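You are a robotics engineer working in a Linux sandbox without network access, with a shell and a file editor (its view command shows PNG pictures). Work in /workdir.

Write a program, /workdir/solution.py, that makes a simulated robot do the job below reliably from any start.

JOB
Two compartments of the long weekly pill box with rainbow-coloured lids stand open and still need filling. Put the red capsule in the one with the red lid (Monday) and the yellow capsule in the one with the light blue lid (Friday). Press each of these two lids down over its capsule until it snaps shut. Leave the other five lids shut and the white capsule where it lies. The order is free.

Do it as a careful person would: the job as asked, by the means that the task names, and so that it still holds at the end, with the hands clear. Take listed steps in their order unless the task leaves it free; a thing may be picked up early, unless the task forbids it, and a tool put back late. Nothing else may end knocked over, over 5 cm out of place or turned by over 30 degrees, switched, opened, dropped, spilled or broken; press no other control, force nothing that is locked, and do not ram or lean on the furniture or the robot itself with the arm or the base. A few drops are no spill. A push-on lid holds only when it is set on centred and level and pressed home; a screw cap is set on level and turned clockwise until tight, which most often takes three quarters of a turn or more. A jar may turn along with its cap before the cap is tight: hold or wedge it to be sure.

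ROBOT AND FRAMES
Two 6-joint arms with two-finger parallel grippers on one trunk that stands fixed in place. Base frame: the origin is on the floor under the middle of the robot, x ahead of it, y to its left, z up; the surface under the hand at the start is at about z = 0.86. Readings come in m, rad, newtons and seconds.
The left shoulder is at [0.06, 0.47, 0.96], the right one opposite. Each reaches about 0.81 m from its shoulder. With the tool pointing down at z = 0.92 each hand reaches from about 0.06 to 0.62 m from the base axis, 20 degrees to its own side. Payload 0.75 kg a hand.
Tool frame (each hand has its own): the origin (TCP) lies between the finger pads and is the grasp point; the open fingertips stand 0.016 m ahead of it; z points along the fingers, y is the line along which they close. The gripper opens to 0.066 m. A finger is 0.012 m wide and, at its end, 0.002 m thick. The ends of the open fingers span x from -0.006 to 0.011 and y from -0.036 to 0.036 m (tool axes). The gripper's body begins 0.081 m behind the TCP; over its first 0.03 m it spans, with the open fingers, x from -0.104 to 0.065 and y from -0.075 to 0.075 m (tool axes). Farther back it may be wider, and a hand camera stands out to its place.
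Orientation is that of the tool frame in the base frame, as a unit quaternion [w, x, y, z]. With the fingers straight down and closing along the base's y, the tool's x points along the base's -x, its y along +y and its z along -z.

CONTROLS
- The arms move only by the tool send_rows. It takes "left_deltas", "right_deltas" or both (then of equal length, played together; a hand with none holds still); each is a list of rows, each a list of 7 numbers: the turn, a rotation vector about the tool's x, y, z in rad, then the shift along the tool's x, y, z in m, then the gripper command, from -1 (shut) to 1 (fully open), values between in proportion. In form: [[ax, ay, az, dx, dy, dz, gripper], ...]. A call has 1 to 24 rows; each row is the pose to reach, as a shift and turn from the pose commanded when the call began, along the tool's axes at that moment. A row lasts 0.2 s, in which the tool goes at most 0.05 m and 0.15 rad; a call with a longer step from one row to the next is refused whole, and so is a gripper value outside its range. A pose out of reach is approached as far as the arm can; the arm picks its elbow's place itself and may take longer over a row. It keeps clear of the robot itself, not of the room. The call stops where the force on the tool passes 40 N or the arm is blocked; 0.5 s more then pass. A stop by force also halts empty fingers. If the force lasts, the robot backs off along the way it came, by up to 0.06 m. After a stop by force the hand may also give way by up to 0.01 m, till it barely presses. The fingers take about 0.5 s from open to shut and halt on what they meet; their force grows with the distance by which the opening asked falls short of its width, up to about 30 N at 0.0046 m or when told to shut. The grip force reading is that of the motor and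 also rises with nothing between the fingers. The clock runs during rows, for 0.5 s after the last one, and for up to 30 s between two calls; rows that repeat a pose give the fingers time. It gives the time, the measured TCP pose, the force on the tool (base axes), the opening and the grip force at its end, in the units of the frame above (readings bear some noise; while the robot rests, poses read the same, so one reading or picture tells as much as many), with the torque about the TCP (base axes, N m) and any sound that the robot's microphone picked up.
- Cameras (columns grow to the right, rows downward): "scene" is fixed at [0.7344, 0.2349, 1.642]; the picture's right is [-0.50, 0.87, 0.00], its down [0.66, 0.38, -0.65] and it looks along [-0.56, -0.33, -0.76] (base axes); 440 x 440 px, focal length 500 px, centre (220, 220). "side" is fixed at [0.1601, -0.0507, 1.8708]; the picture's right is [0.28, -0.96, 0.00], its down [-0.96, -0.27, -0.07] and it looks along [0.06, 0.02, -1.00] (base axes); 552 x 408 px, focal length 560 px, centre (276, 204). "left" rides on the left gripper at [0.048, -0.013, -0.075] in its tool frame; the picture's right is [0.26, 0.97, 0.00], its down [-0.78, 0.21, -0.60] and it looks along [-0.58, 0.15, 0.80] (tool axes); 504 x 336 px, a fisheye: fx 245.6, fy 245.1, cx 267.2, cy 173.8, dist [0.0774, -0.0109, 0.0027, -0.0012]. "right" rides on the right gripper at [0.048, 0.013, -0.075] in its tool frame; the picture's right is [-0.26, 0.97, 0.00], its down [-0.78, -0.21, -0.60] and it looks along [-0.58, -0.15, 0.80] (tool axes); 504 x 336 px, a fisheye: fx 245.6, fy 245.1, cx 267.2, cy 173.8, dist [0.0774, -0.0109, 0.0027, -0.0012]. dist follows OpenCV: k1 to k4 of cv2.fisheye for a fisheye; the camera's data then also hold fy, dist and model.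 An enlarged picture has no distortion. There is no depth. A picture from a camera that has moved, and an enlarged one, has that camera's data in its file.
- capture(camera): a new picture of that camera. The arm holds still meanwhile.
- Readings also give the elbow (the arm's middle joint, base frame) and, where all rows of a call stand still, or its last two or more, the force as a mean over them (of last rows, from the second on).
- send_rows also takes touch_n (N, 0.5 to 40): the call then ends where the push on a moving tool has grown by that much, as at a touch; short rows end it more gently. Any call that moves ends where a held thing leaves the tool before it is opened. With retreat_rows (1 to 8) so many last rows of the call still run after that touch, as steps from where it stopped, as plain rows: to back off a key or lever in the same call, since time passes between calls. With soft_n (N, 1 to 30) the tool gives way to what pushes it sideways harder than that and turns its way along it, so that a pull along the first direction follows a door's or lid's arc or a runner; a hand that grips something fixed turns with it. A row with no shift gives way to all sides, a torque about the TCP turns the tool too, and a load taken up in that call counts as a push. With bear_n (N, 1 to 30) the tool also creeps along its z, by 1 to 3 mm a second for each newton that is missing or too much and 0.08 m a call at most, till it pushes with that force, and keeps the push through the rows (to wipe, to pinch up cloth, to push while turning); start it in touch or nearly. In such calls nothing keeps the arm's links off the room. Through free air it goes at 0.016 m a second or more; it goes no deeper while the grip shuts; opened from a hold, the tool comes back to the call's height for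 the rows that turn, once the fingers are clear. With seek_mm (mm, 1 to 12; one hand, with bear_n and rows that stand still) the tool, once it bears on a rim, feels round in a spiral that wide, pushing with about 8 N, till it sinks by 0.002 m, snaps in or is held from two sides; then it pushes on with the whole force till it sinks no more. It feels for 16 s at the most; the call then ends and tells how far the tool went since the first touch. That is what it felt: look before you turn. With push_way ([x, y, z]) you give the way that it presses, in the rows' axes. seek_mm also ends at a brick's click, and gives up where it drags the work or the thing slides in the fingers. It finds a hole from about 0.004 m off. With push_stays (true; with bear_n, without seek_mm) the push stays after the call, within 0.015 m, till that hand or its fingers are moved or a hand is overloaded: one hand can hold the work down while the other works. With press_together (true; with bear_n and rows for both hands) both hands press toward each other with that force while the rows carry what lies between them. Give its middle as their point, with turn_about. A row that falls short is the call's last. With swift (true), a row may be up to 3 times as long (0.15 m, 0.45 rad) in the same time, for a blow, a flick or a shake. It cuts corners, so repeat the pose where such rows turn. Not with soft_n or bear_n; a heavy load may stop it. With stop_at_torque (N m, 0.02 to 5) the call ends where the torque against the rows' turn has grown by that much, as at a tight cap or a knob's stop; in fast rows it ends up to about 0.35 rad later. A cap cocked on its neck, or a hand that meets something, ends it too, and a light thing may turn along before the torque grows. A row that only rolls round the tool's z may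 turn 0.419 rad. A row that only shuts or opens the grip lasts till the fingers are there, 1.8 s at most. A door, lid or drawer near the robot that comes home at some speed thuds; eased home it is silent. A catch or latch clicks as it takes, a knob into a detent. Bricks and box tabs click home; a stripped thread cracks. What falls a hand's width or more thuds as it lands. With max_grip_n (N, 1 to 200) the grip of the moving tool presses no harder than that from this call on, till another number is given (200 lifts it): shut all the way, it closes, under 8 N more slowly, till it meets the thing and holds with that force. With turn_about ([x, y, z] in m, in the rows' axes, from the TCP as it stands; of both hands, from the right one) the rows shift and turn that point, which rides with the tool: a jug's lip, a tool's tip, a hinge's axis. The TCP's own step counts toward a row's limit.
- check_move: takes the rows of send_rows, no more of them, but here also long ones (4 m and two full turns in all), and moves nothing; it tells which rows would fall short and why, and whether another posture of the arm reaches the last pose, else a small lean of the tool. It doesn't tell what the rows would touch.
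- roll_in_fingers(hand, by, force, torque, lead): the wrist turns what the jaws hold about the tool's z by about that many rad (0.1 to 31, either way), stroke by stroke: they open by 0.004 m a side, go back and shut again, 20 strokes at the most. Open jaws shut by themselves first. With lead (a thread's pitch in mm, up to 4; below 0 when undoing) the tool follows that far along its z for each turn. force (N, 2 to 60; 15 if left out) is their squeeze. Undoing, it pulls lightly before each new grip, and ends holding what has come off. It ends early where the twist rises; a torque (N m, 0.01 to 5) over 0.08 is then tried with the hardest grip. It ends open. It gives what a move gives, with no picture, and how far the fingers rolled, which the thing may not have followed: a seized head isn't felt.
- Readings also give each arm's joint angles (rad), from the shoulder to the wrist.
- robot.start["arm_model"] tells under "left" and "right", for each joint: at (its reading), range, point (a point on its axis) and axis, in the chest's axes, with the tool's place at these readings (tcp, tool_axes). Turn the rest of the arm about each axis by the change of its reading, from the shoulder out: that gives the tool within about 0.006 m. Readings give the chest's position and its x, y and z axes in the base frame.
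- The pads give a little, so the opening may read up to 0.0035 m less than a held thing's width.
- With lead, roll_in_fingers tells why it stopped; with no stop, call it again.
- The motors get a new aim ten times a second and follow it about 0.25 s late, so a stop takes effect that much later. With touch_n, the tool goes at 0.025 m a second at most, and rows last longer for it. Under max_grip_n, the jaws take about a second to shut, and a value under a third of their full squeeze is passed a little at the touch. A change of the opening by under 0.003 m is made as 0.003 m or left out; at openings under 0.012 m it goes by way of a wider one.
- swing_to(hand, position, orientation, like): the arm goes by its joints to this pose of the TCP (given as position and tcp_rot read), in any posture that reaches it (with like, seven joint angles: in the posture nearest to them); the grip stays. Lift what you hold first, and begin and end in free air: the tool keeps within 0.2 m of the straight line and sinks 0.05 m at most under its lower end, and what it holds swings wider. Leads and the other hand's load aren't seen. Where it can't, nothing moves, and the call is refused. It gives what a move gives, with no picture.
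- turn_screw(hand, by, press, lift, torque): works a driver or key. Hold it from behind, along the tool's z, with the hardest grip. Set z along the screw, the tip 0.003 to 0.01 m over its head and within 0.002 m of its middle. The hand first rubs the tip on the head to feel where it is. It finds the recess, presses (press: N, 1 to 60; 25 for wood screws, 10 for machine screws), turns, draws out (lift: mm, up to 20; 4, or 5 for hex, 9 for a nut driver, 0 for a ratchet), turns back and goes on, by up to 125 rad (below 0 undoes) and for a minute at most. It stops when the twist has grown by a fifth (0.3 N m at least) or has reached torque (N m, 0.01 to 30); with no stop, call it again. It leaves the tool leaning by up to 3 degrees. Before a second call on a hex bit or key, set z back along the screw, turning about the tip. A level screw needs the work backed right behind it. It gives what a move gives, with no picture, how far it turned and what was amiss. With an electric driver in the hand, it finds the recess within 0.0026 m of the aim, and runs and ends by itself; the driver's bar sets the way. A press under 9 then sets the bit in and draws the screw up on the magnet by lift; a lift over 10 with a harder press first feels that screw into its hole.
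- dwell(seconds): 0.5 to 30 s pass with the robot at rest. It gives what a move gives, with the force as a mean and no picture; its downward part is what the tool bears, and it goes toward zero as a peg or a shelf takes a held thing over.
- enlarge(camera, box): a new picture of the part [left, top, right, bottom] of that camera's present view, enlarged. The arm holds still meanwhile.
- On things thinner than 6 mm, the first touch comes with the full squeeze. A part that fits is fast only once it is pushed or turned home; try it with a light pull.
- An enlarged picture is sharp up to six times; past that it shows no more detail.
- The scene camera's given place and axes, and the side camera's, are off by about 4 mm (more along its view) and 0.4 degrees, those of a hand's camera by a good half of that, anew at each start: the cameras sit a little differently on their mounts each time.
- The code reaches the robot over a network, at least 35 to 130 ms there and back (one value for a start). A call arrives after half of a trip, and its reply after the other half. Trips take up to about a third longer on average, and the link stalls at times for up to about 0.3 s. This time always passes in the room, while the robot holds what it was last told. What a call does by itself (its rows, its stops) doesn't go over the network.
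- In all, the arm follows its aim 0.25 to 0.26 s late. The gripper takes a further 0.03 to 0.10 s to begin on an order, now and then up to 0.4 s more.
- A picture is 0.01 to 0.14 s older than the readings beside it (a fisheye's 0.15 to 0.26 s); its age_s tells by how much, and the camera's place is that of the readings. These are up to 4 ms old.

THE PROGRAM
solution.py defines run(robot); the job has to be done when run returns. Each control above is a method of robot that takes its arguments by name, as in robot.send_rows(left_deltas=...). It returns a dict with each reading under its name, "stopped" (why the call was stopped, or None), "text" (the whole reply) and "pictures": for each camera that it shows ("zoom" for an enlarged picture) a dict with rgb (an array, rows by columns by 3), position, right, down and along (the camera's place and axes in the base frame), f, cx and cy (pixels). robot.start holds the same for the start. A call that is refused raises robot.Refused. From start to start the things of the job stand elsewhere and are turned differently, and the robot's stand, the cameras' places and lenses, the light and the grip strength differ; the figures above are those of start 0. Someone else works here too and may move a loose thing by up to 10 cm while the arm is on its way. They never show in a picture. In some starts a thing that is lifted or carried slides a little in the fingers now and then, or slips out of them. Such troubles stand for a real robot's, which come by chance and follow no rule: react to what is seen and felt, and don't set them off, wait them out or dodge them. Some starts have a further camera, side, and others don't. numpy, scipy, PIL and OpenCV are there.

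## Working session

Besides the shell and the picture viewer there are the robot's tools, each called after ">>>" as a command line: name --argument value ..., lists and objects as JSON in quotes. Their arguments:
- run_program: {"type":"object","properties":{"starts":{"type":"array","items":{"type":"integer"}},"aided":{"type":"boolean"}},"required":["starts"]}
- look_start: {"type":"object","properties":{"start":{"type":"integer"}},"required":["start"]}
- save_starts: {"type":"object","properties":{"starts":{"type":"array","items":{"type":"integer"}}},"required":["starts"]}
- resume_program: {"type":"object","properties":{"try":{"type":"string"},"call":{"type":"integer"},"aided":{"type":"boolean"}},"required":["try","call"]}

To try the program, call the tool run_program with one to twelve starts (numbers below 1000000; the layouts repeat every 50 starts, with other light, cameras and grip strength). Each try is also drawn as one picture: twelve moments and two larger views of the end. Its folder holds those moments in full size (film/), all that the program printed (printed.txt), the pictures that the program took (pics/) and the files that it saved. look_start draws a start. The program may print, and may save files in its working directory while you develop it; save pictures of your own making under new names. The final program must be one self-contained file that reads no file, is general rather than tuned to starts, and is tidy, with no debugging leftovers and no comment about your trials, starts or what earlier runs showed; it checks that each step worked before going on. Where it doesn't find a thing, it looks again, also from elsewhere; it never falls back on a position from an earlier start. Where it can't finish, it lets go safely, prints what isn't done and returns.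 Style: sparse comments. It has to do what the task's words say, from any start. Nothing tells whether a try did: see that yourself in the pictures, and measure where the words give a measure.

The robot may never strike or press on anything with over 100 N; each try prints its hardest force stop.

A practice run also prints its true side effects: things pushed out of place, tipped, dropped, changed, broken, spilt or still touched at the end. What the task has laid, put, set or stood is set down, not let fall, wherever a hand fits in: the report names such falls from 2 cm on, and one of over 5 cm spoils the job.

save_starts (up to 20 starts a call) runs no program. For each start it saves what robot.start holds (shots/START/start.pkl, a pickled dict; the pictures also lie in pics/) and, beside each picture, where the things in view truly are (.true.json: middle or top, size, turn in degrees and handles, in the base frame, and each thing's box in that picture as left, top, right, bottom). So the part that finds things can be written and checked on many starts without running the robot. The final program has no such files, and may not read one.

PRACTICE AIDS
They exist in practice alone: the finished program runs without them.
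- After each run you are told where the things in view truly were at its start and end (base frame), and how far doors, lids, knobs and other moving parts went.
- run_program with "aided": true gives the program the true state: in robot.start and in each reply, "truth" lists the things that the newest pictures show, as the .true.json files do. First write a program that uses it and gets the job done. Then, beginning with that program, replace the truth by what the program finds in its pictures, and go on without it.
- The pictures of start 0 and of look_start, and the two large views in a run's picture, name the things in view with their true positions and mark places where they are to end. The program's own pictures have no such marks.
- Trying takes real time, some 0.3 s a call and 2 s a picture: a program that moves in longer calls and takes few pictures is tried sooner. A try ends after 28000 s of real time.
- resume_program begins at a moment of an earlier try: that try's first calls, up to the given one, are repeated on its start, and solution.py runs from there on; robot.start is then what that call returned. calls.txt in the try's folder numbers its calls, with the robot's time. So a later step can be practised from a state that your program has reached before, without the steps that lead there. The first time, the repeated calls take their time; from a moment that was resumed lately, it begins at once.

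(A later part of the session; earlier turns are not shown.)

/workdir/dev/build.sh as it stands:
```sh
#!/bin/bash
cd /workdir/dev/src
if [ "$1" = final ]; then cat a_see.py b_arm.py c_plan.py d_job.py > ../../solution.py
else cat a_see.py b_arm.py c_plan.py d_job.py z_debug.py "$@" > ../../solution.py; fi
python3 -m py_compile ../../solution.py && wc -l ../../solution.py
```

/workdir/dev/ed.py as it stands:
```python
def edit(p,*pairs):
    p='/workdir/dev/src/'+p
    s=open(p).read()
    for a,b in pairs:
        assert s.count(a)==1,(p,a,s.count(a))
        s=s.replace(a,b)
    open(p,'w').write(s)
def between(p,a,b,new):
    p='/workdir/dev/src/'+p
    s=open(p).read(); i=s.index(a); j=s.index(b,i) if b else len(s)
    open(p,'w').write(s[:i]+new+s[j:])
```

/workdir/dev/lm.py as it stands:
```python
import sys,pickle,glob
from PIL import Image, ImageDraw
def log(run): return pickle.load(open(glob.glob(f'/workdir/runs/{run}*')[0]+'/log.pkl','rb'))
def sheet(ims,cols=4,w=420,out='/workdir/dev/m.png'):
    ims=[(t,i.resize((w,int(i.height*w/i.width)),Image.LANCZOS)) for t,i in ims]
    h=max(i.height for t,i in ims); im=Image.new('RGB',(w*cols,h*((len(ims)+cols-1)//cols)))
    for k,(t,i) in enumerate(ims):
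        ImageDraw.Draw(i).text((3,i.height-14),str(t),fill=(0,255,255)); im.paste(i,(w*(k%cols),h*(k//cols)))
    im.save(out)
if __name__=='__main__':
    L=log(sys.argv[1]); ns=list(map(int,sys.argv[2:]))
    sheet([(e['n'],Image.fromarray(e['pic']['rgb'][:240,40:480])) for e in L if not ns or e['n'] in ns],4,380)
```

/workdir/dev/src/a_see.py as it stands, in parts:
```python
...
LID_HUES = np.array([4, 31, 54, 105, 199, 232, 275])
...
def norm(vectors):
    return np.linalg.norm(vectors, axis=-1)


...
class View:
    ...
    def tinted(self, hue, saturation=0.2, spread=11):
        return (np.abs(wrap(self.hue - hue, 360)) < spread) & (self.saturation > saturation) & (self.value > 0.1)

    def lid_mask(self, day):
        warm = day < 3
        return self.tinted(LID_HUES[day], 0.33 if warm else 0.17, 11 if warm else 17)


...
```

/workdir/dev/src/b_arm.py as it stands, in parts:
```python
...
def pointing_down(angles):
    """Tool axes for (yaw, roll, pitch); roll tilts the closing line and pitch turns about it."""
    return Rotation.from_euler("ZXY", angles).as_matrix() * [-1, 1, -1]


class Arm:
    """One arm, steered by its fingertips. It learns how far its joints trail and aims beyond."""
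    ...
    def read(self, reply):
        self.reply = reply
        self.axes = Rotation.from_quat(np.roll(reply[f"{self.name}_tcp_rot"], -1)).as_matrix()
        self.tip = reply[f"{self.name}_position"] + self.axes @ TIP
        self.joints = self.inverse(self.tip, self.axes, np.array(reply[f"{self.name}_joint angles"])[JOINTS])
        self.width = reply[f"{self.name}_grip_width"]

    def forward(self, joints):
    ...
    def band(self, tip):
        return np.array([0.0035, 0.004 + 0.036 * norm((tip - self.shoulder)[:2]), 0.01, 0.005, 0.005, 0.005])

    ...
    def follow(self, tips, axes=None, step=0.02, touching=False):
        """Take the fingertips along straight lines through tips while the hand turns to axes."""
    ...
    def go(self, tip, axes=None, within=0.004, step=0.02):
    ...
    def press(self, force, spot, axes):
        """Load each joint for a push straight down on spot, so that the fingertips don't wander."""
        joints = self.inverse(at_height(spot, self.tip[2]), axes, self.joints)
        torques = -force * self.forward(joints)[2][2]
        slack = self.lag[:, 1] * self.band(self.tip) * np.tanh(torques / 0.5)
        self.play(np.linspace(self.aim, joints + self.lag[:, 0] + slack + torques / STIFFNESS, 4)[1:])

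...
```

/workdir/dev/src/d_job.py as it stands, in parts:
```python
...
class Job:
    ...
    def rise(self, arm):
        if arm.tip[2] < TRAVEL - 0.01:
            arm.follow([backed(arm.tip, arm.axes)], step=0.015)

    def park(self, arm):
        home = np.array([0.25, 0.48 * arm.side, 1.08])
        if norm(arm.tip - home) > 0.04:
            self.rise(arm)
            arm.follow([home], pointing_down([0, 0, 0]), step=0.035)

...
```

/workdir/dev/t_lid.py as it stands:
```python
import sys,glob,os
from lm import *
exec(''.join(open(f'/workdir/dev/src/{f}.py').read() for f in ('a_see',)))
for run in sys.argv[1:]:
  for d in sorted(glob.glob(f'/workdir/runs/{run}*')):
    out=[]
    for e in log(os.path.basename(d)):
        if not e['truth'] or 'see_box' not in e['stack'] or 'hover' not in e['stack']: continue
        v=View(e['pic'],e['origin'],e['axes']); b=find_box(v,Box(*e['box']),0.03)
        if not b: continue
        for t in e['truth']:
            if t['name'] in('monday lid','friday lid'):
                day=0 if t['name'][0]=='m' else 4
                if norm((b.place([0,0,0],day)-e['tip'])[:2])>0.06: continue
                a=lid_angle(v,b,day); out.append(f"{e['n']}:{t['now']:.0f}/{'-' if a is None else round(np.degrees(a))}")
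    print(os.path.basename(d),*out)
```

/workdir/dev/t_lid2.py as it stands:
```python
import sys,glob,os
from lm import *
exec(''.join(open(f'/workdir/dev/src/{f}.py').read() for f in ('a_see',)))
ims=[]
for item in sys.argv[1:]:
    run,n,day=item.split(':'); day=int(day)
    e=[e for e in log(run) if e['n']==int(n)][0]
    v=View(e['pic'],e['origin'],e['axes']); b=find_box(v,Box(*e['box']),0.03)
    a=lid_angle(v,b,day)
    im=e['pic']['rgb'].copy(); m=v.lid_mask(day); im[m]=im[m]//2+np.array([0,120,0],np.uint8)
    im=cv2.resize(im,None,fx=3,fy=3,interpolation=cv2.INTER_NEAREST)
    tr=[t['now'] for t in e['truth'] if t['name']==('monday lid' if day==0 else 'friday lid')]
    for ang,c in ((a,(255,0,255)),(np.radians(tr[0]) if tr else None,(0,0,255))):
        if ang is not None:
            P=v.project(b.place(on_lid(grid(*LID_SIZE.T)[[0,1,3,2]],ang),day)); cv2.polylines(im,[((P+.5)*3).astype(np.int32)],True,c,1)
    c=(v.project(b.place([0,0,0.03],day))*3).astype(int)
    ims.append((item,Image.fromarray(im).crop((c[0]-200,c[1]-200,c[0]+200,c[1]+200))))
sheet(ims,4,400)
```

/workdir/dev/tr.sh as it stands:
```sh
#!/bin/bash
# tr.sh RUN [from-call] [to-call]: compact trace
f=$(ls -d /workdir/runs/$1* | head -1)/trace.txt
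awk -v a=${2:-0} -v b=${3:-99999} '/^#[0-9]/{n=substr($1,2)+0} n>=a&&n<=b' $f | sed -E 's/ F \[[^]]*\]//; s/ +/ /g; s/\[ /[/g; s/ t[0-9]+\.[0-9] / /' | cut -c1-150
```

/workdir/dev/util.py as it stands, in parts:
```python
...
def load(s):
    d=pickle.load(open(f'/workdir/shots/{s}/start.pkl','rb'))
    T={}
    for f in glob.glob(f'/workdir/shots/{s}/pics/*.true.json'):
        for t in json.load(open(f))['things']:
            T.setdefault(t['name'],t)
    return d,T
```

View /workdir/dev/m.png

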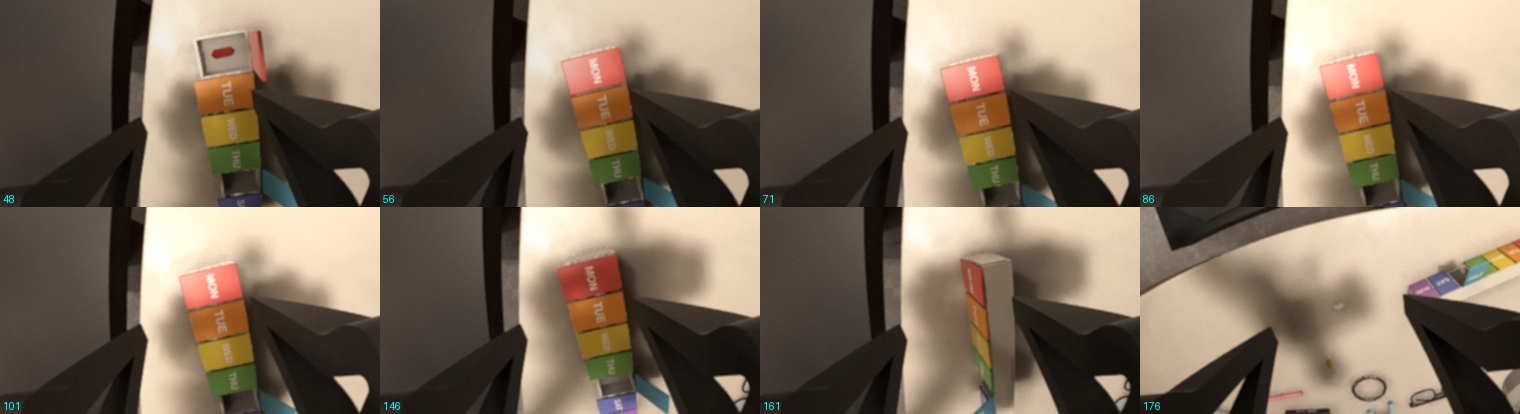

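```bash
cd /workdir/dev; python3 t_lid2.py 013_start18:56:0 013_start18:71:0 011_start6:53:0 011_start4:56:0 2>&1 | tail -2; cp m.png m2.png; grep -n -B2 "lid angle" /workdir/runs/011_start6/trace.txt /workdir/runs/011_start4/trace.txt /workdir/runs/013_start21/trace.txt /workdir/runs/012_start13/trace.txt | grep -E "#|angle" | cut -c15-75
```

```text
011_start6/trace.txt-78-#53 box [ 319.1 -109.3  861.3] -122.9
011_start6/trace.txt:79:   lid angle 0 88
011_start6/trace.txt-92-#61 box [ 320.3 -108.9  861.2] -122.7
011_start6/trace.txt:93:   lid angle 0 30
011_start6/trace.txt-155-#104 box [ 317.4 -109.4  860.5] -122
011_start6/trace.txt:156:   lid angle 4 90
011_start6/trace.txt-171-#114 box [ 317.5 -108.8  860. ] -122
011_start6/trace.txt:172:   lid angle 4 2
011_start4/trace.txt-64-#41 box [312.3 -31.6 862.5] 143.2 off
011_start4/trace.txt:65:   lid angle 0 92
011_start4/trace.txt-85-#56 box [312.2 -31.6 862.6] 143.3 off
011_start4/trace.txt:86:   lid angle 0 None
011_start4/trace.txt-155-#106 box [313.  -36.  856.7] 148.3 o
011_start4/trace.txt:156:   lid angle 4 86
011_start4/trace.txt-172-#118 box [305.6 -36.  863.2] 144.4 o
011_start4/trace.txt:173:   lid angle 4 0.0
013_start21/trace.txt-91-#64 box [ 310.9 -117.7  861.6] -160.
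013_start21/trace.txt:92:   lid angle 0 90
013_start21/trace.txt-111-#78 box [ 306.3 -118.1  861.6] -160
013_start21/trace.txt:112:   lid angle 0 20
013_start21/trace.txt-177-#124 box [ 305.8 -122.5  858.4] -15
013_start21/trace.txt:178:   lid angle 4 88
013_start21/trace.txt-195-#136 box [ 305.8 -122.   858.5] -15
013_start21/trace.txt:196:   lid angle 4 0.0
012_start13/trace.txt-123-#89 box [ 414.5 -155.6  855.9] -160
012_start13/trace.txt:124:   lid angle 0 86
012_start13/trace.txt-142-#102 box [ 409.5 -156.8  855.7] -16
012_start13/trace.txt:143:   lid angle 0 18
012_start13/trace.txt-215-#150 box [ 411.1 -164.5  859.4] -16
012_start13/trace.txt:216:   lid angle 4 78
012_start13/trace.txt-231-#160 box [ 411.4 -164.5  859.7] -16
012_start13/trace.txt:232:   lid angle 4 0.0
```

```bash
cd /workdir; dev/tr.sh 013_start18 292 380 | grep -v -E "^#[0-9]* [lr] to .*10[68]0|box support|^ !" | cut -c1-140 | head -70; echo ....; dev/tr.sh 013_start18 499 511 | grep -v "^ !"| cut -c1-140; echo ....; dev/tr.sh 013_start15 31 46 | cut -c1-140
```

```text
#294 r to [329.8 -170.3 955. ] err [0.4 1.1 -1.5] w 0.007
 plan 0.5 [15. 0. 0.]
 truth fish [332. -174. 952.] y-167.0 t81
#295 box [299.3 -141.2 860. ] -75.6 off 23.2 skew [-2. 1.1 0. ]
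#296 r to [306.8 -170.3 955. ] err [-0. -0.1 -1.5] w 0.007
 plan 0.3 [14. 0. 0.]
 truth fish [308. -175. 952.] y-168.0 t80
#297 box [319.1 -138. 863.9] -75.3 off 20.6 skew [-2. 0.8 0. ]
#298 r to [326.7 -167. 955. ] err [-1.4 0.7 -1.3] w 0.007
 plan 0.2 [15. 0. 0.]
 truth fish [327. -171. 952.] y-168.0 t80
#299 box [319.1 -138. 863.9] -75.3 off None skew [-2. 0.8 0. ]
 truth fish [249. -479. 1079.] y177.0 t80
 truth fish [249. -479. 1080.] y177.0 t80
 truth fish [249. -479. 1081.] y177.0 t80
Setback: the pill box is not to be seen.
#312 r to [326.7 -167. 955. ] err [0. 1.6 -2.2] w 0.0065
 plan 0.3 [15. 0. 0.]
 truth fish [328. -170. 949.] y-168.0 t81
#313 box [300. -142.9 860.3] -75.4 off 20.1 skew [-2.6 0.7 -0. ]
#314 r to [307.6 -171.9 955. ] err [-0.9 -0. -1.5] w 0.0065
 plan 0.3 [15. 0. 0.]
 truth fish [308. -177. 950.] y-169.0 t80
#315 box [320. -138. 860.6] -75.1 off 20.8 skew [-3.1 0.7 -0. ]
#316 r to [327.8 -167. 955. ] err [-1.5 0.5 -0.3] w 0.0065
 plan 0.3 [15. 0. 0.]
 truth fish [328. -171. 951.] y-168.0 t79
#317 box [299.8 -143.1 860.4] -75.3 off 21.0 skew [-2.7 0.8 -0. ]
#318 r to [307.4 -172.1 955. ] err [1.1 0.4 -0.7] w 0.0065
 plan 0.3 [15. 0. 0.]
 truth fish [310. -177. 950.] y-168.0 t79
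#319 box [319.9 -137.4 860. ] -75.0 off 21.1 skew [-2.7 0.8 -0. ]
Setback: the hand can't get a steady look at the box.
#320 r to [327.7 -166.4 955. ] err [-0.9 -0.2 0. ] w 0.0065
 plan 0.3 [15. 0. 0.]
 truth fish [328. -171. 951.] y-168.0 t80
#321 box [300.1 -142.1 860.7] -75.4 off 20.6 skew [-2.6 0.9 -0. ]
Setback: stopped in row 3 (right hand): the held thing left the tool; the commanded pose is now the measured one.
 truth fish [550. -121. 864.] y27.0 t55 frilid 119.1
== box [322.5 -145.2 860. ] -74.7
 #339 f560 [551. -117.6] q0.69
 #340 f2486 [550.8 -116.2] q0.56
 #340 f557
 #347 f628
 #357 f1368 [557.7 -115.2] q0.46
 #360 f1383 [552.5 -116.7] q0.46
== survey yellow (array([550.8, -116.2, 863.7]), -137, 0.56)
#361 r to [501.1 -133.3 955. ] err [0.4 -0.4 -1.2] w 0.0545
 plan 3.8 [43. -15. -30.]
#362 spot [552.4 -115.8 863.7] rel [7.7 0.9 104.7] -139 len 20.5 q 0.51
#363 r to [536.2 -122.3 900. ] err [-0.4 -0.1 -0.2] w 0.0275
#364 spot [553.6 -113.2 863.7] rel [3.2 3.4 41. ] -140 len 23.8 q 0.43
#365 r to [553.6 -113.2 875. ] err [0.7 -1.4 -1.5] w 0.0216
#366 r to [553.6 -113.2 875. ] err [0.1 -1.3 -1.7] w 0.0216
#367 r to [553.6 -113.2 875. ] err [1.2 1.5 4.9] w 0.0216
#368 r to [553.6 -113.2 875. ] err [-0.4 0.3 -1.3] w 0.0216
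 truth fish [548. -119. 864.] y18.0 t9
#369 spot [550.3 -111.3 863.7] rel [5.6 5.5 7. ] -141 len 24.8 q 0.24
#370 r to [550.3 -111.3 858. ] err [3.1 -0.5 12.5] w 0.0211
#371 spot [544.6 -113.7 868.5] rel [7. 4.9 -3.6] -139 len 23.1 q 0.20
#372 r to [544.6 -113.7 875.5] err [0.5 -1. -0.3] w 0.0216
#373 r to [544.6 -113.7 862.8] err [1. 0.5 8.1] w 0.0213
 truth fish [547. -116. 864.] y22.0 t27
#374 spot [542.4 -111.7 868.8] rel [1.8 3.8 0.2] -140 len 25.4 q 0.08
#375 r to [542.4 -111.7 875.8] err [-0.9 -1.1 -3.9] w 0.0216
#376 r to [542.4 -111.7 863.1] err [1. 0.4 7.9] w 0.0213
 truth fish [543. -112. 864.] y46.0 t91
#377 spot [538.1 -107. 868.8] rel [1. 7. -0.2] 45 len 25.2 q 0.15
#378 grip 0 w 0.0 f 17.2
#379 grip 0.02 w 0.02 f 0.0
....
#500 l to [250. 480. 1080.] err [0.8 0.8 -1.4] w 0.0656
#501 r to [293.8 7.3 955. ] err [-0.5 1.1 -6.9] w 0.0067
#502 r to [293.8 7.3 955. ] err [0.2 -0.4 -1.8] w 0.0067
 plan 0.2 [64. 0. -10.]
Setback: stopped in row 7 (right hand): the held thing left the tool; the commanded pose is now the measured one.
#504 r to [293.3 3.3 955. ] err [-0.7 -0.7 -3.8] w 0.0
#505 r to [293.8 7.3 955. ] err [-0.6 0.7 1.2] w 0.0
 plan 0.2 [64. 0. -10.]
#506 r to [300. 20. 874.7] err [-1.8 -1.2 -0.2] w 0.0
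Setback: the capsule slipped out.
#507 r to [291. 2.3 955. ] err [1.2 0.1 -0.6] w 0.0
#508 r to [293.8 7.3 955. ] err [0.3 0.2 -0.9] w 0.0
 plan 0.2 [64. 0. -10.]
#509 r to [300. 20. 874.7] err [0. 1.7 0.4] w 0.0
Setback: the capsule slipped out.
#510 r to [292.7 4.8 955. ] err [0.5 -0.8 -0.8] w 0.0
#511 r to [250. -480. 1080.] err [-1.6 -0.2 2.1] w 0.0
Not done: Monday's lid has not snapped shut; the yellow capsule is not in Friday's compartment, whose lid is left open.
....
#31 grip 0.0125 w 0.013 f 0.1
#32 l to [231.2 21.3 955. ] err [-2. -1.6 -0.9] w 0.013
== done insert 
#33 grip 0.055 w 0.0554 f 0.1
 truth iron [233. 27. 867.] y100.0 t63 frilid 120.0
 box support 167
#34 box [319.3 48.6 859.6] 17.9 off 1.1 skew [-0. 2. -0.]
 lies in True
#35 l to [215.9 75.6 955. ] err [-0.3 1.7 2.7] w 0.0554
 plan 1.2 [18. -25. 0.]
 box support 154
#36 box [316.5 48.1 861.6] 17.5 off 3.9 skew [0. 2.2 -0. ]
#37 l to [213.7 75. 955. ] err [0.9 -0.4 1.5] w 0.0275
 plan 0.8 [18. -25. 0.]
#38 l to [222.6 46.9 891.8] err [1.3 1.1 -0.5] w 0.0275
 box support 41
#39 box [313.1 57.6 861. ] 10.1 off 23.4 skew [0.3 2. 0. ]
 !swing_lid: Trouble the box has moved
Setback: the box has moved.
#40 l to [212.2 76.3 955. ] err [-2.6 -1.1 1.1] w 0.0275
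#41 l to [203.5 90.9 955. ] err [0.2 1. -1.1] w 0.0546
 plan 0.4 [10. -20. -10.]
 box support 121
#42 box [315.5 47. 861.7] 17.4 off 23.7 skew [0.5 2.4 0. ]
#43 l to [212.7 74. 955. ] err [0.8 -0.5 0.6] w 0.0546
 plan 0.8 [17. -25. 0.]
 box support 156
#44 box [316.3 48.2 861.2] 17.6 off 1.5 skew [0.3 2.3 0. ]
#45 l to [213.4 75. 955. ] err [0.1 0.2 -0.6] w 0.0348
 plan 0.8 [18. -25. 0.]
#46 l to [222.4 46.7 891.4] err [1.2 -0.2 0.2] w 0.0268
 box support 80
```

```bash
cd /workdir/dev; cat > t_press.py <<'EOF'
import sys,glob,os,re,numpy as np
def vec(s): return np.array(s.split(),float)
for run in sys.argv[1:]:
  for d in sorted(glob.glob(f'/workdir/runs/{run}*')):
    out=[];yaw=0;prev=None;ser=[]
    for l in open(d+'/trace.txt'):
        m=re.match(r'#\d+ box \[.*?\] (\S+)',l)
        if m: yaw=np.radians(float(m[1]))
        m=re.match(r'#\d+ t\S+ . to \[(.*?)\] err \[(.*?)\]',l)
        if m: prev=vec(m[1])+vec(m[2])
        m=re.match(r'#\d+ press (\d+) tip \[(.*?)\] F \[(.*?)\]',l)
        if m:
            dd=vec(m[2])-prev; ser.append((int(m[1]),dd[0]*np.cos(yaw)+dd[1]*np.sin(yaw),-dd[0]*np.sin(yaw)+dd[1]*np.cos(yaw),dd[2],float(m[3].split(',')[2])))
        if 'done press_lid' in l or '!press_lid' in l:
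            if ser: f,x,y,z,F=ser[-1]; out.append(f'{f}N x{x:.0f} y{y:.1f} z{z:.1f}')
            ser=[]
    print(os.path.basename(d)[4:],' | '.join(out))
EOF
python3 t_press.py 011 012 013
python3 - <<'EOF'
from ed import *
edit('a_see.py',('''        warm = day < 3
        return self.tinted(LID_HUES[day], 0.33 if warm else 0.17, 11 if warm else 17)
''','''        return self.tinted(LID_HUES[day], 0.33 if day in (1, 2) else 0.17, 11 if day < 3 else 17)
'''))
s=open('t_lid.py').read().replace("'hover' not in e['stack']: continue","'shut' not in e['stack']: continue").replace("out.append(f","(a is None or abs(np.degrees(a)-t['now'])>8) and out.append(f").replace("print(os.path.basename(d),*out)","out and print(os.path.basename(d),*out)").replace(">0.06",">0.045")
open('t_lid.py','w').write(s)
EOF
python3 t_lid.py 010 011 012 013
```

```text
start1 8N x0 y1.3 z-1.8 | 20N x0 y4.5 z-3.0
start2 16N x3 y-2.6 z-3.2
start3 16N x-0 y-0.0 z-2.0 | 20N x-1 y2.6 z-2.7
start4 30N x-0 y2.1 z-3.3 | 8N x1 y-0.8 z-1.7
start5 25N x-2 y-0.7 z-2.7 | 25N x-1 y0.0 z-3.0
start6 12N x1 y-0.2 z-2.0
start10 12N x0 y-0.4 z-1.7
start11 20N x1 y2.6 z-2.6 | 8N x0 y0.1 z-1.5
start12 8N x0 y-0.2 z-1.3 | 20N x-1 y-0.8 z-2.5
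start13 25N x4 y0.7 z-2.4 | 12N x0 y-0.0 z-2.0
start14 25N x-1 y0.1 z-3.0 | 20N x-6 y2.9 z-3.5
start7 12N x-0 y-0.6 z-2.1 | 25N x-1 y-1.3 z-2.5
start8 20N x-1 y0.3 z-2.0 | 16N x-3 y3.0 z-3.0
start9 25N x-5 y0.4 z-2.8 | 25N x0 y-0.4 z-2.4
start13 20N x3 y-0.2 z-2.2 | 16N x1 y-0.1 z-2.6
start15 12N x-0 y1.3 z-2.4 | 12N x-1 y0.4 z-2.3
start16 25N x-0 y0.1 z-2.6 | 25N x-1 y-0.1 z-2.2
start17 20N x4 y1.2 z-3.7 | 16N x4 y0.6 z-3.3
start18 34N x4 y-1.6 z-1.0 | 34N x4 y-1.4 z-0.8 | 34N x4 y-1.1 z-0.7 | 34N x0 y-0.8 z-0.0 | 34N x1 y-0.4 z-0.3 | 34N x1 y-0.8 z-0.4 | 34N x10 y-12.1 z-25.2
start19 20N x1 y1.9 z-2.3 | 25N x3 y-0.5 z-2.4
start20 8N x0 y1.3 z-1.9 | 12N x-2 y2.3 z-3.2
start21 25N x4 y-0.3 z-3.9 | 20N x1 y-0.1 z-1.8
011_start6 61:0/10
013_start18 56:-0/18 71:-0/16 86:-0/18 101:-0/16
```

```bash
cd /workdir/dev; cat > src/x_press.py <<'EOF'


def run(robot):
    job = Job(robot); data = []
    for arm in job.arms: job.park(arm)
    for arm, spots in zip(job.arms, ([(0.3, 0.35), (0.42, 0.3), (0.43, 0.13), (0.28, 0.03)], [(0.28, -0.42), (0.45, -0.3), (0.47, -0.15), (0.28, -0.02)])):
        for k, (x, y) in enumerate(spots):
            axes = pointing_down([0.8 * k, 0, 0]); arm.opening = 0
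            try:
                arm.go(np.array([x, y, 0.955]), axes)
                arm.go(np.array([x, y, 0.872]), axes)
                arm.follow([[x, y, 0.855]], step=0.004, touching=True)
                spot, ax = arm.tip, arm.axes
                for f in (0, 8, 12, 16, 20, 25, 30):
                    if f: _press(arm, f, spot, ax)
                    data.append(dict(arm=arm.name, k=k, f=f, aim=arm.aim, q=arm.joints, J=arm.forward(arm.joints)[2], tip=arm.tip, axes=arm.axes, lag=arm.lag.copy(), band=arm.band(arm.tip), way=arm.way,
                                     F=arm.reply[arm.name + "_force"], T=arm.reply[arm.name + "_torque"]))
            except Trouble as e:
                print(str(e)[:60])
            job.rise(arm)
        job.park(arm)
    _pickle.dump(data, open("press.pkl", "wb"))


_press = Arm.press
print = lambda *a, **k: None
EOF
./build.sh x_press.py
```

```text
1141 ../../solution.py
```

>>> run_program --starts '[5]' --aided true

```text
start 5: the program ran to its end; ended at 167 s after 89 calls; force stops 0; side effects: none; picture: runs/014_start5/film.png
truly, at the start (base frame, m): iron capsule middle [0.339, 0.132, 0.864], turned 159.0 degrees; monday compartment top [0.34, -0.245, 0.863], turned 74.0 degrees; monday lid middle [0.308, -0.236, 0.904], turned to 120.0 degrees (shut 0.0, open 120.0); fish oil capsule middle [0.449, -0.423, 0.864], turned 82.0 degrees; friday compartment top [0.373, -0.13, 0.863], turned 74.0 degrees; friday lid middle [0.341, -0.121, 0.904], turned to 120.0 degrees (shut 0.0, open 120.0); magnesium capsule middle [0.39, -0.35, 0.864], turned -90.0 degrees; wax pot middle [0.582, 0.45, 0.889], turned -90.0 degrees; tuesday lid middle [0.351, -0.217, 0.884], turned to -0.0 degrees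 (shut 0.0, open 120.0); gel brush middle [0.555, -0.532, 0.865], turned -86.0 degrees; silver bangle middle [0.565, -0.33, 0.864], turned -90.0 degrees; wednesday lid middle [0.36, -0.189, 0.884], turned to -0.0 degrees (shut 0.0, open 120.0); press-on nail stand middle [0.62, -0.47, 0.87], turned -96.0 degrees; thursday lid middle [0.368, -0.16, 0.884], turned to -0.0 degrees (shut 0.0, open 120.0); weekly pill box middle [0.365, -0.159, 0.871], turned 74.0 degrees; heated hair roller middle [0.63, 0.28, 0.891], turned -90.0 degrees
truly, at the end (base frame, m): iron capsule middle [0.339, 0.132, 0.864], turned 159.0 degrees; monday compartment top [0.34, -0.245, 0.863], turned 74.0 degrees; monday lid middle [0.308, -0.236, 0.904], turned to 120.0 degrees (shut 0.0, open 120.0); fish oil capsule middle [0.449, -0.423, 0.864], turned 82.0 degrees; friday compartment top [0.373, -0.13, 0.863], turned 74.0 degrees; friday lid middle [0.341, -0.121, 0.904], turned to 120.0 degrees (shut 0.0, open 120.0); magnesium capsule middle [0.39, -0.35, 0.864], turned -90.0 degrees; tuesday lid middle [0.351, -0.217, 0.884], turned to -0.0 degrees (shut 0.0, open 120.0); wednesday lid middle [0.36, -0.189, 0.884], turned to -0.0 degrees (shut 0.0, open 120.0); gel brush middle [0.555, -0.532, 0.865], turned -86.0 degrees; thursday lid middle [0.368, -0.16, 0.884], turned to -0.0 degrees (shut 0.0, open 120.0); weekly pill box middle [0.365, -0.159, 0.871], turned 74.0 degrees; wax pot middle [0.582, 0.45, 0.889], turned -90.0 degrees; silver bangle middle [0.565, -0.33, 0.864], turned -90.0 degrees; face cloth middle [0.411, 0.799, 0.863], its own corners [[0.256, 0.958, 0.863], [0.253, 0.655, 0.863], [0.557, 0.647, 0.863], [0.559, 0.949, 0.866]], 100% lying open; press-on nail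 stand middle [0.62, -0.47, 0.87], turned -96.0 degrees
truly, parts that move: monday lid turns from 0 (shut) to 120 (open) degrees: 120 at the start, 120 to 120 on the way, 120 at the end; friday lid turns from 0 (shut) to 120 (open) degrees: 120 at the start, 120 to 120 on the way, 120 at the end; tuesday lid turns from 0 (shut) to 120 (open) degrees: -0 at the start, -0 to -0 on the way, -0 at the end; wednesday lid turns from 0 (shut) to 120 (open) degrees: -0 at the start, -0 to -0 on the way, -0 at the end; thursday lid turns from 0 (shut) to 120 (open) degrees: -0 at the start, -0 to -0 on the way, -0 at the end; left top bench drawer slides from 0 (shut) to 360 (open) mm: 0 at the start, 0 to 0 on the way, 0 at the end; wax warmer dial turns from 0 (shut) to 240 (open) degrees: 0 at the start, 0 to 0 on the way, 0 at the end; middle top bench drawer slides from 0 (shut) to 360 (open) mm: 0 at the start, 0 to 0 on the way, 0 at the end
```

```bash
cd /workdir/dev; cat > t_k.py <<'EOF'
import pickle,numpy as np,glob,sys
np.set_printoptions(precision=1,suppress=True,linewidth=200)
D=pickle.load(open(sorted(glob.glob('/workdir/runs/*/press.pkl'))[-1],'rb'))
for e in D:
    F=np.array(e['F']); T=np.array(e['T'])+np.cross(-(e['axes']@[0.003,0,0.016]),F)
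    e['tau']=-e['J'].T@np.r_[F,T]; e['d']=e['aim']-e['q']-e['lag'][:,0]
    e['want']=-e['f']*e['J'][2]
    if e['f']==0: t0=e['tip']; r=t0[:2]-[0.06,0.47 if e['arm']=='left' else -0.47]; r/=np.linalg.norm(r)
    if e['k'] in(0,2) : print(e['arm'][0],e['k'],f"{e['f']:2d}",'Fr%5.1f Fz%5.1f dr%5.1f dz%5.1f'%(F[:2]@r,F[2],(e['tip']-t0)[:2]@r*1000,(e['tip']-t0)[2]*1000),'d',e['d'][1:4]*1000,'tau',e['tau'][1:4],'want',e['want'][1:4])
for j in range(6):
    x=np.array([e['d'][j] for e in D]); y=np.array([e['tau'][j] for e in D]); g=np.array([[e['arm']==a and e['k']==k for a in('left','right') for k in range(4)] for e in D],float)
    c=np.linalg.lstsq(np.c_[x,g],y,rcond=None)[0]; print(j,'K %.0f'%c[0],c[1:],'res %.2f'%np.std(y-np.c_[x,g]@c))
EOF
python3 t_k.py
```

```text
l 0  0 Fr -0.3 Fz 27.3 dr  0.0 dz  0.0 d [24.3 15.9  2.6] tau [ 6.5  5.4 -0.2] want [-0. -0.  0.]
l 0  8 Fr  0.3 Fz 11.2 dr -0.2 dz  0.2 d [18.  13.5  0.3] tau [ 3.5  3.2 -0.2] want [ 2.1  1.9 -0. ]
l 0 12 Fr  6.3 Fz 14.3 dr -0.2 dz  0.2 d [19.3 17.3 -1.2] tau [ 4.1  5.6 -0.2] want [ 3.2  2.8 -0. ]
l 0 16 Fr  4.0 Fz 17.7 dr -0.2 dz  0.1 d [23.  18.7 -0.5] tau [ 4.9  5.5 -0.2] want [ 4.3  3.7 -0. ]
l 0 20 Fr  4.4 Fz 18.4 dr -0.2 dz  0.1 d [26.2 21.5 -0.9] tau [ 5.5  6.2 -0.2] want [ 5.4  4.7 -0. ]
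l 0 25 Fr 12.6 Fz 25.9 dr -0.2 dz  0.1 d [29.7 25.1 -1.5] tau [ 7.5 10.4 -0.4] want [ 6.7  5.8 -0. ]
l 0 30 Fr 11.0 Fz 29.2 dr -0.2 dz -0.0 d [33.  28.4 -2. ] tau [ 8.2 10.5 -0.4] want [ 8.  7. -0.]
l 2  0 Fr  8.3 Fz 18.2 dr  0.0 dz  0.0 d [29.7 10.3  2.8] tau [ 9.2  7.  -0.1] want [-0. -0.  0.]
l 2  8 Fr -3.3 Fz 10.2 dr -0.2 dz  0.1 d [31.3 12.3 -1.2] tau [ 5.4  2.5 -0. ] want [ 4.   2.3 -0. ]
l 2 12 Fr  1.7 Fz 12.9 dr -0.2 dz  0.1 d [36.5 15.6 -1.9] tau [ 7.2  4.8 -0.3] want [ 6.   3.4 -0. ]
l 2 16 Fr -1.2 Fz 14.0 dr -0.2 dz  0.0 d [41.6 19.  -2.5] tau [ 7.5  4.2 -0.1] want [ 8.   4.6 -0. ]
l 2 20 Fr -0.3 Fz 18.6 dr -0.2 dz  0.0 d [48.4 20.2 -3.2] tau [ 9.9  5.8 -0.1] want [10.   5.7 -0. ]
l 2 25 Fr  5.2 Fz 22.5 dr -0.2 dz  0.0 d [55.  24.5 -4. ] tau [12.   8.2 -0.3] want [12.6  7.2 -0.1]
l 2 30 Fr 10.1 Fz 26.9 dr -0.2 dz -0.1 d [61.4 28.8 -6.9] tau [14.8 11.1 -0.4] want [15.1  8.6 -0.1]
r 0  0 Fr -0.4 Fz 31.0 dr  0.0 dz  0.0 d [24.9 15.7 -4.6] tau [ 6.3  6.3 -0. ] want [-0. -0.  0.]
r 0  8 Fr  8.0 Fz 15.3 dr -0.2 dz  0.2 d [16.3 13.2 -3.1] tau [ 4.2  6.7 -0.1] want [ 1.8  1.8 -0. ]
r 0 12 Fr  6.3 Fz 15.4 dr -0.2 dz  0.2 d [18.2 15.6 -3.6] tau [ 3.8  5.8 -0.1] want [ 2.7  2.8 -0. ]
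r 0 16 Fr 10.5 Fz 21.0 dr -0.1 dz  0.2 d [21.9 17.1 -3.7] tau [ 5.3  8.6 -0.2] want [ 3.6  3.7 -0. ]
r 0 20 Fr  9.0 Fz 22.5 dr -0.3 dz  0.2 d [24.4 19.8 -1.7] tau [ 5.4  8.3 -0. ] want [ 4.5  4.6 -0. ]
r 0 25 Fr  8.1 Fz 27.0 dr -0.2 dz  0.2 d [27.1 23.6 -2.3] tau [ 6.6  9.2 -0.2] want [ 5.6  5.8 -0. ]
r 0 30 Fr 14.8 Fz 29.7 dr -0.2 dz  0.1 d [31.2 25.6 -2.5] tau [ 7.6 12.2 -0.3] want [ 6.8  6.9 -0. ]
r 2  0 Fr 11.4 Fz 16.1 dr  0.0 dz  0.0 d [29.3  7.4  2.5] tau [8.9 7.4 0.1] want [-0. -0. -0.]
r 2  8 Fr 13.2 Fz 12.4 dr -0.1 dz -0.0 d [29.9 10.2  0.6] tau [7.6 7.4 0.1] want [4.2 2.3 0. ]
r 2 12 Fr  3.1 Fz 13.0 dr -0.2 dz -0.0 d [37.6  9.7  2.8] tau [7.4 5.  0.1] want [6.2 3.5 0. ]
r 2 16 Fr -2.5 Fz 11.3 dr -0.3 dz  0.1 d [43.5 12.8  3.3] tau [ 6.2  3.1 -0. ] want [8.3 4.6 0. ]
r 2 20 Fr  2.0 Fz 15.8 dr -0.2 dz -0.0 d [48.5 16.5  3.7] tau [9.  5.7 0.3] want [10.4  5.8  0. ]
r 2 25 Fr 13.2 Fz 22.4 dr -0.2 dz -0.1 d [55.5 20.5  6.3] tau [12.7 10.1  0.2] want [13.   7.2  0.1]
r 2 30 Fr 19.7 Fz 27.0 dr -0.2 dz -0.1 d [64.1 22.   8.7] tau [15.5 13.2  0.1] want [15.6  8.7  0.1]
0 K 65 [-0.3 -0.2 -0.4 -0.3 -0.4 -0.1  0.2 -0.3] res 0.26
1 K 188 [1.1 1.4 1.2 1.5 1.2 1.8 1.3 2.1] res 1.17
2 K 316 [0.3 3.2 0.3 3.9 2.3 0.  2.9 4. ] res 1.70
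3 K 8 [-0.3 -0.2 -0.2 -0.  -0.1  0.   0.1  0.2] res 0.11
4 K 62 [1.  1.2 0.9 1.8 1.4 0.9 1.5 1.4] res 0.73
5 K 4 [ 0.  -0.   0.   0.1  0.1  0.1  0.1  0.1] res 0.05
```

```bash
cd /workdir/dev; sed -i "s/^for j in range(6):/D=[e for e in D if e['f']]\nfor j in range(6):/; s/if e\['k'\] in(0,2) : print/if len(sys.argv)>1 and e['k'] in(0,2) : print/" t_k.py; cat >> t_k.py <<'EOF'
for f in (8,12,16,20,25,30):
    E=[e for e in D if e['f']==f]; R=[]
    for e in E:
        r=e['tip'][:2]-[0.06,0.47 if e['arm']=='left' else -0.47]; r/=np.linalg.norm(r); R.append([np.dot(e['F'][:2],r),e['F'][2]])
    R=np.array(R); print(f,'radial',R[:,0],'mean',R.mean(0))
EOF
python3 t_k.py
```

```text
0 K 29 [-0.3 -0.2 -0.4 -0.2 -0.4 -0.1  0.2 -0.3] res 0.25
1 K 223 [ 0.1 -0.2 -0.7 -0.4  0.3  0.4 -0.7  0.2] res 1.03
2 K 371 [-0.8  2.1 -1.3  3.   1.4 -1.2  1.8  3.3] res 1.68
3 K 11 [-0.3 -0.2 -0.2 -0.  -0.1  0.   0.1  0.2] res 0.11
4 K 102 [1.  0.9 0.6 1.4 1.4 0.9 1.1 0.9] res 0.74
5 K 1 [ 0.  -0.   0.   0.   0.1  0.1  0.1  0.1] res 0.05
8 radial [ 0.3  8.7 -3.3 13.6  8.   4.6 13.2 15.1] mean [ 7.5 13.8]
12 radial [ 6.3  0.3  1.7 14.3  6.3  8.4  3.1 12.2] mean [ 6.6 14.6]
16 radial [ 4.  15.7 -1.2  7.7 10.5  2.8 -2.5  2.2] mean [ 4.9 16.6]
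20 radial [ 4.4  5.7 -0.3 11.2  9.  -2.6  2.   7.2] mean [ 4.6 19.1]
25 radial [12.6 10.6  5.2 19.   8.1 -2.6 13.2 10.3] mean [ 9.5 23.8]
30 radial [11.  12.5 10.1  5.9 14.8 10.1 19.7 12.7] mean [12.1 27.1]
```

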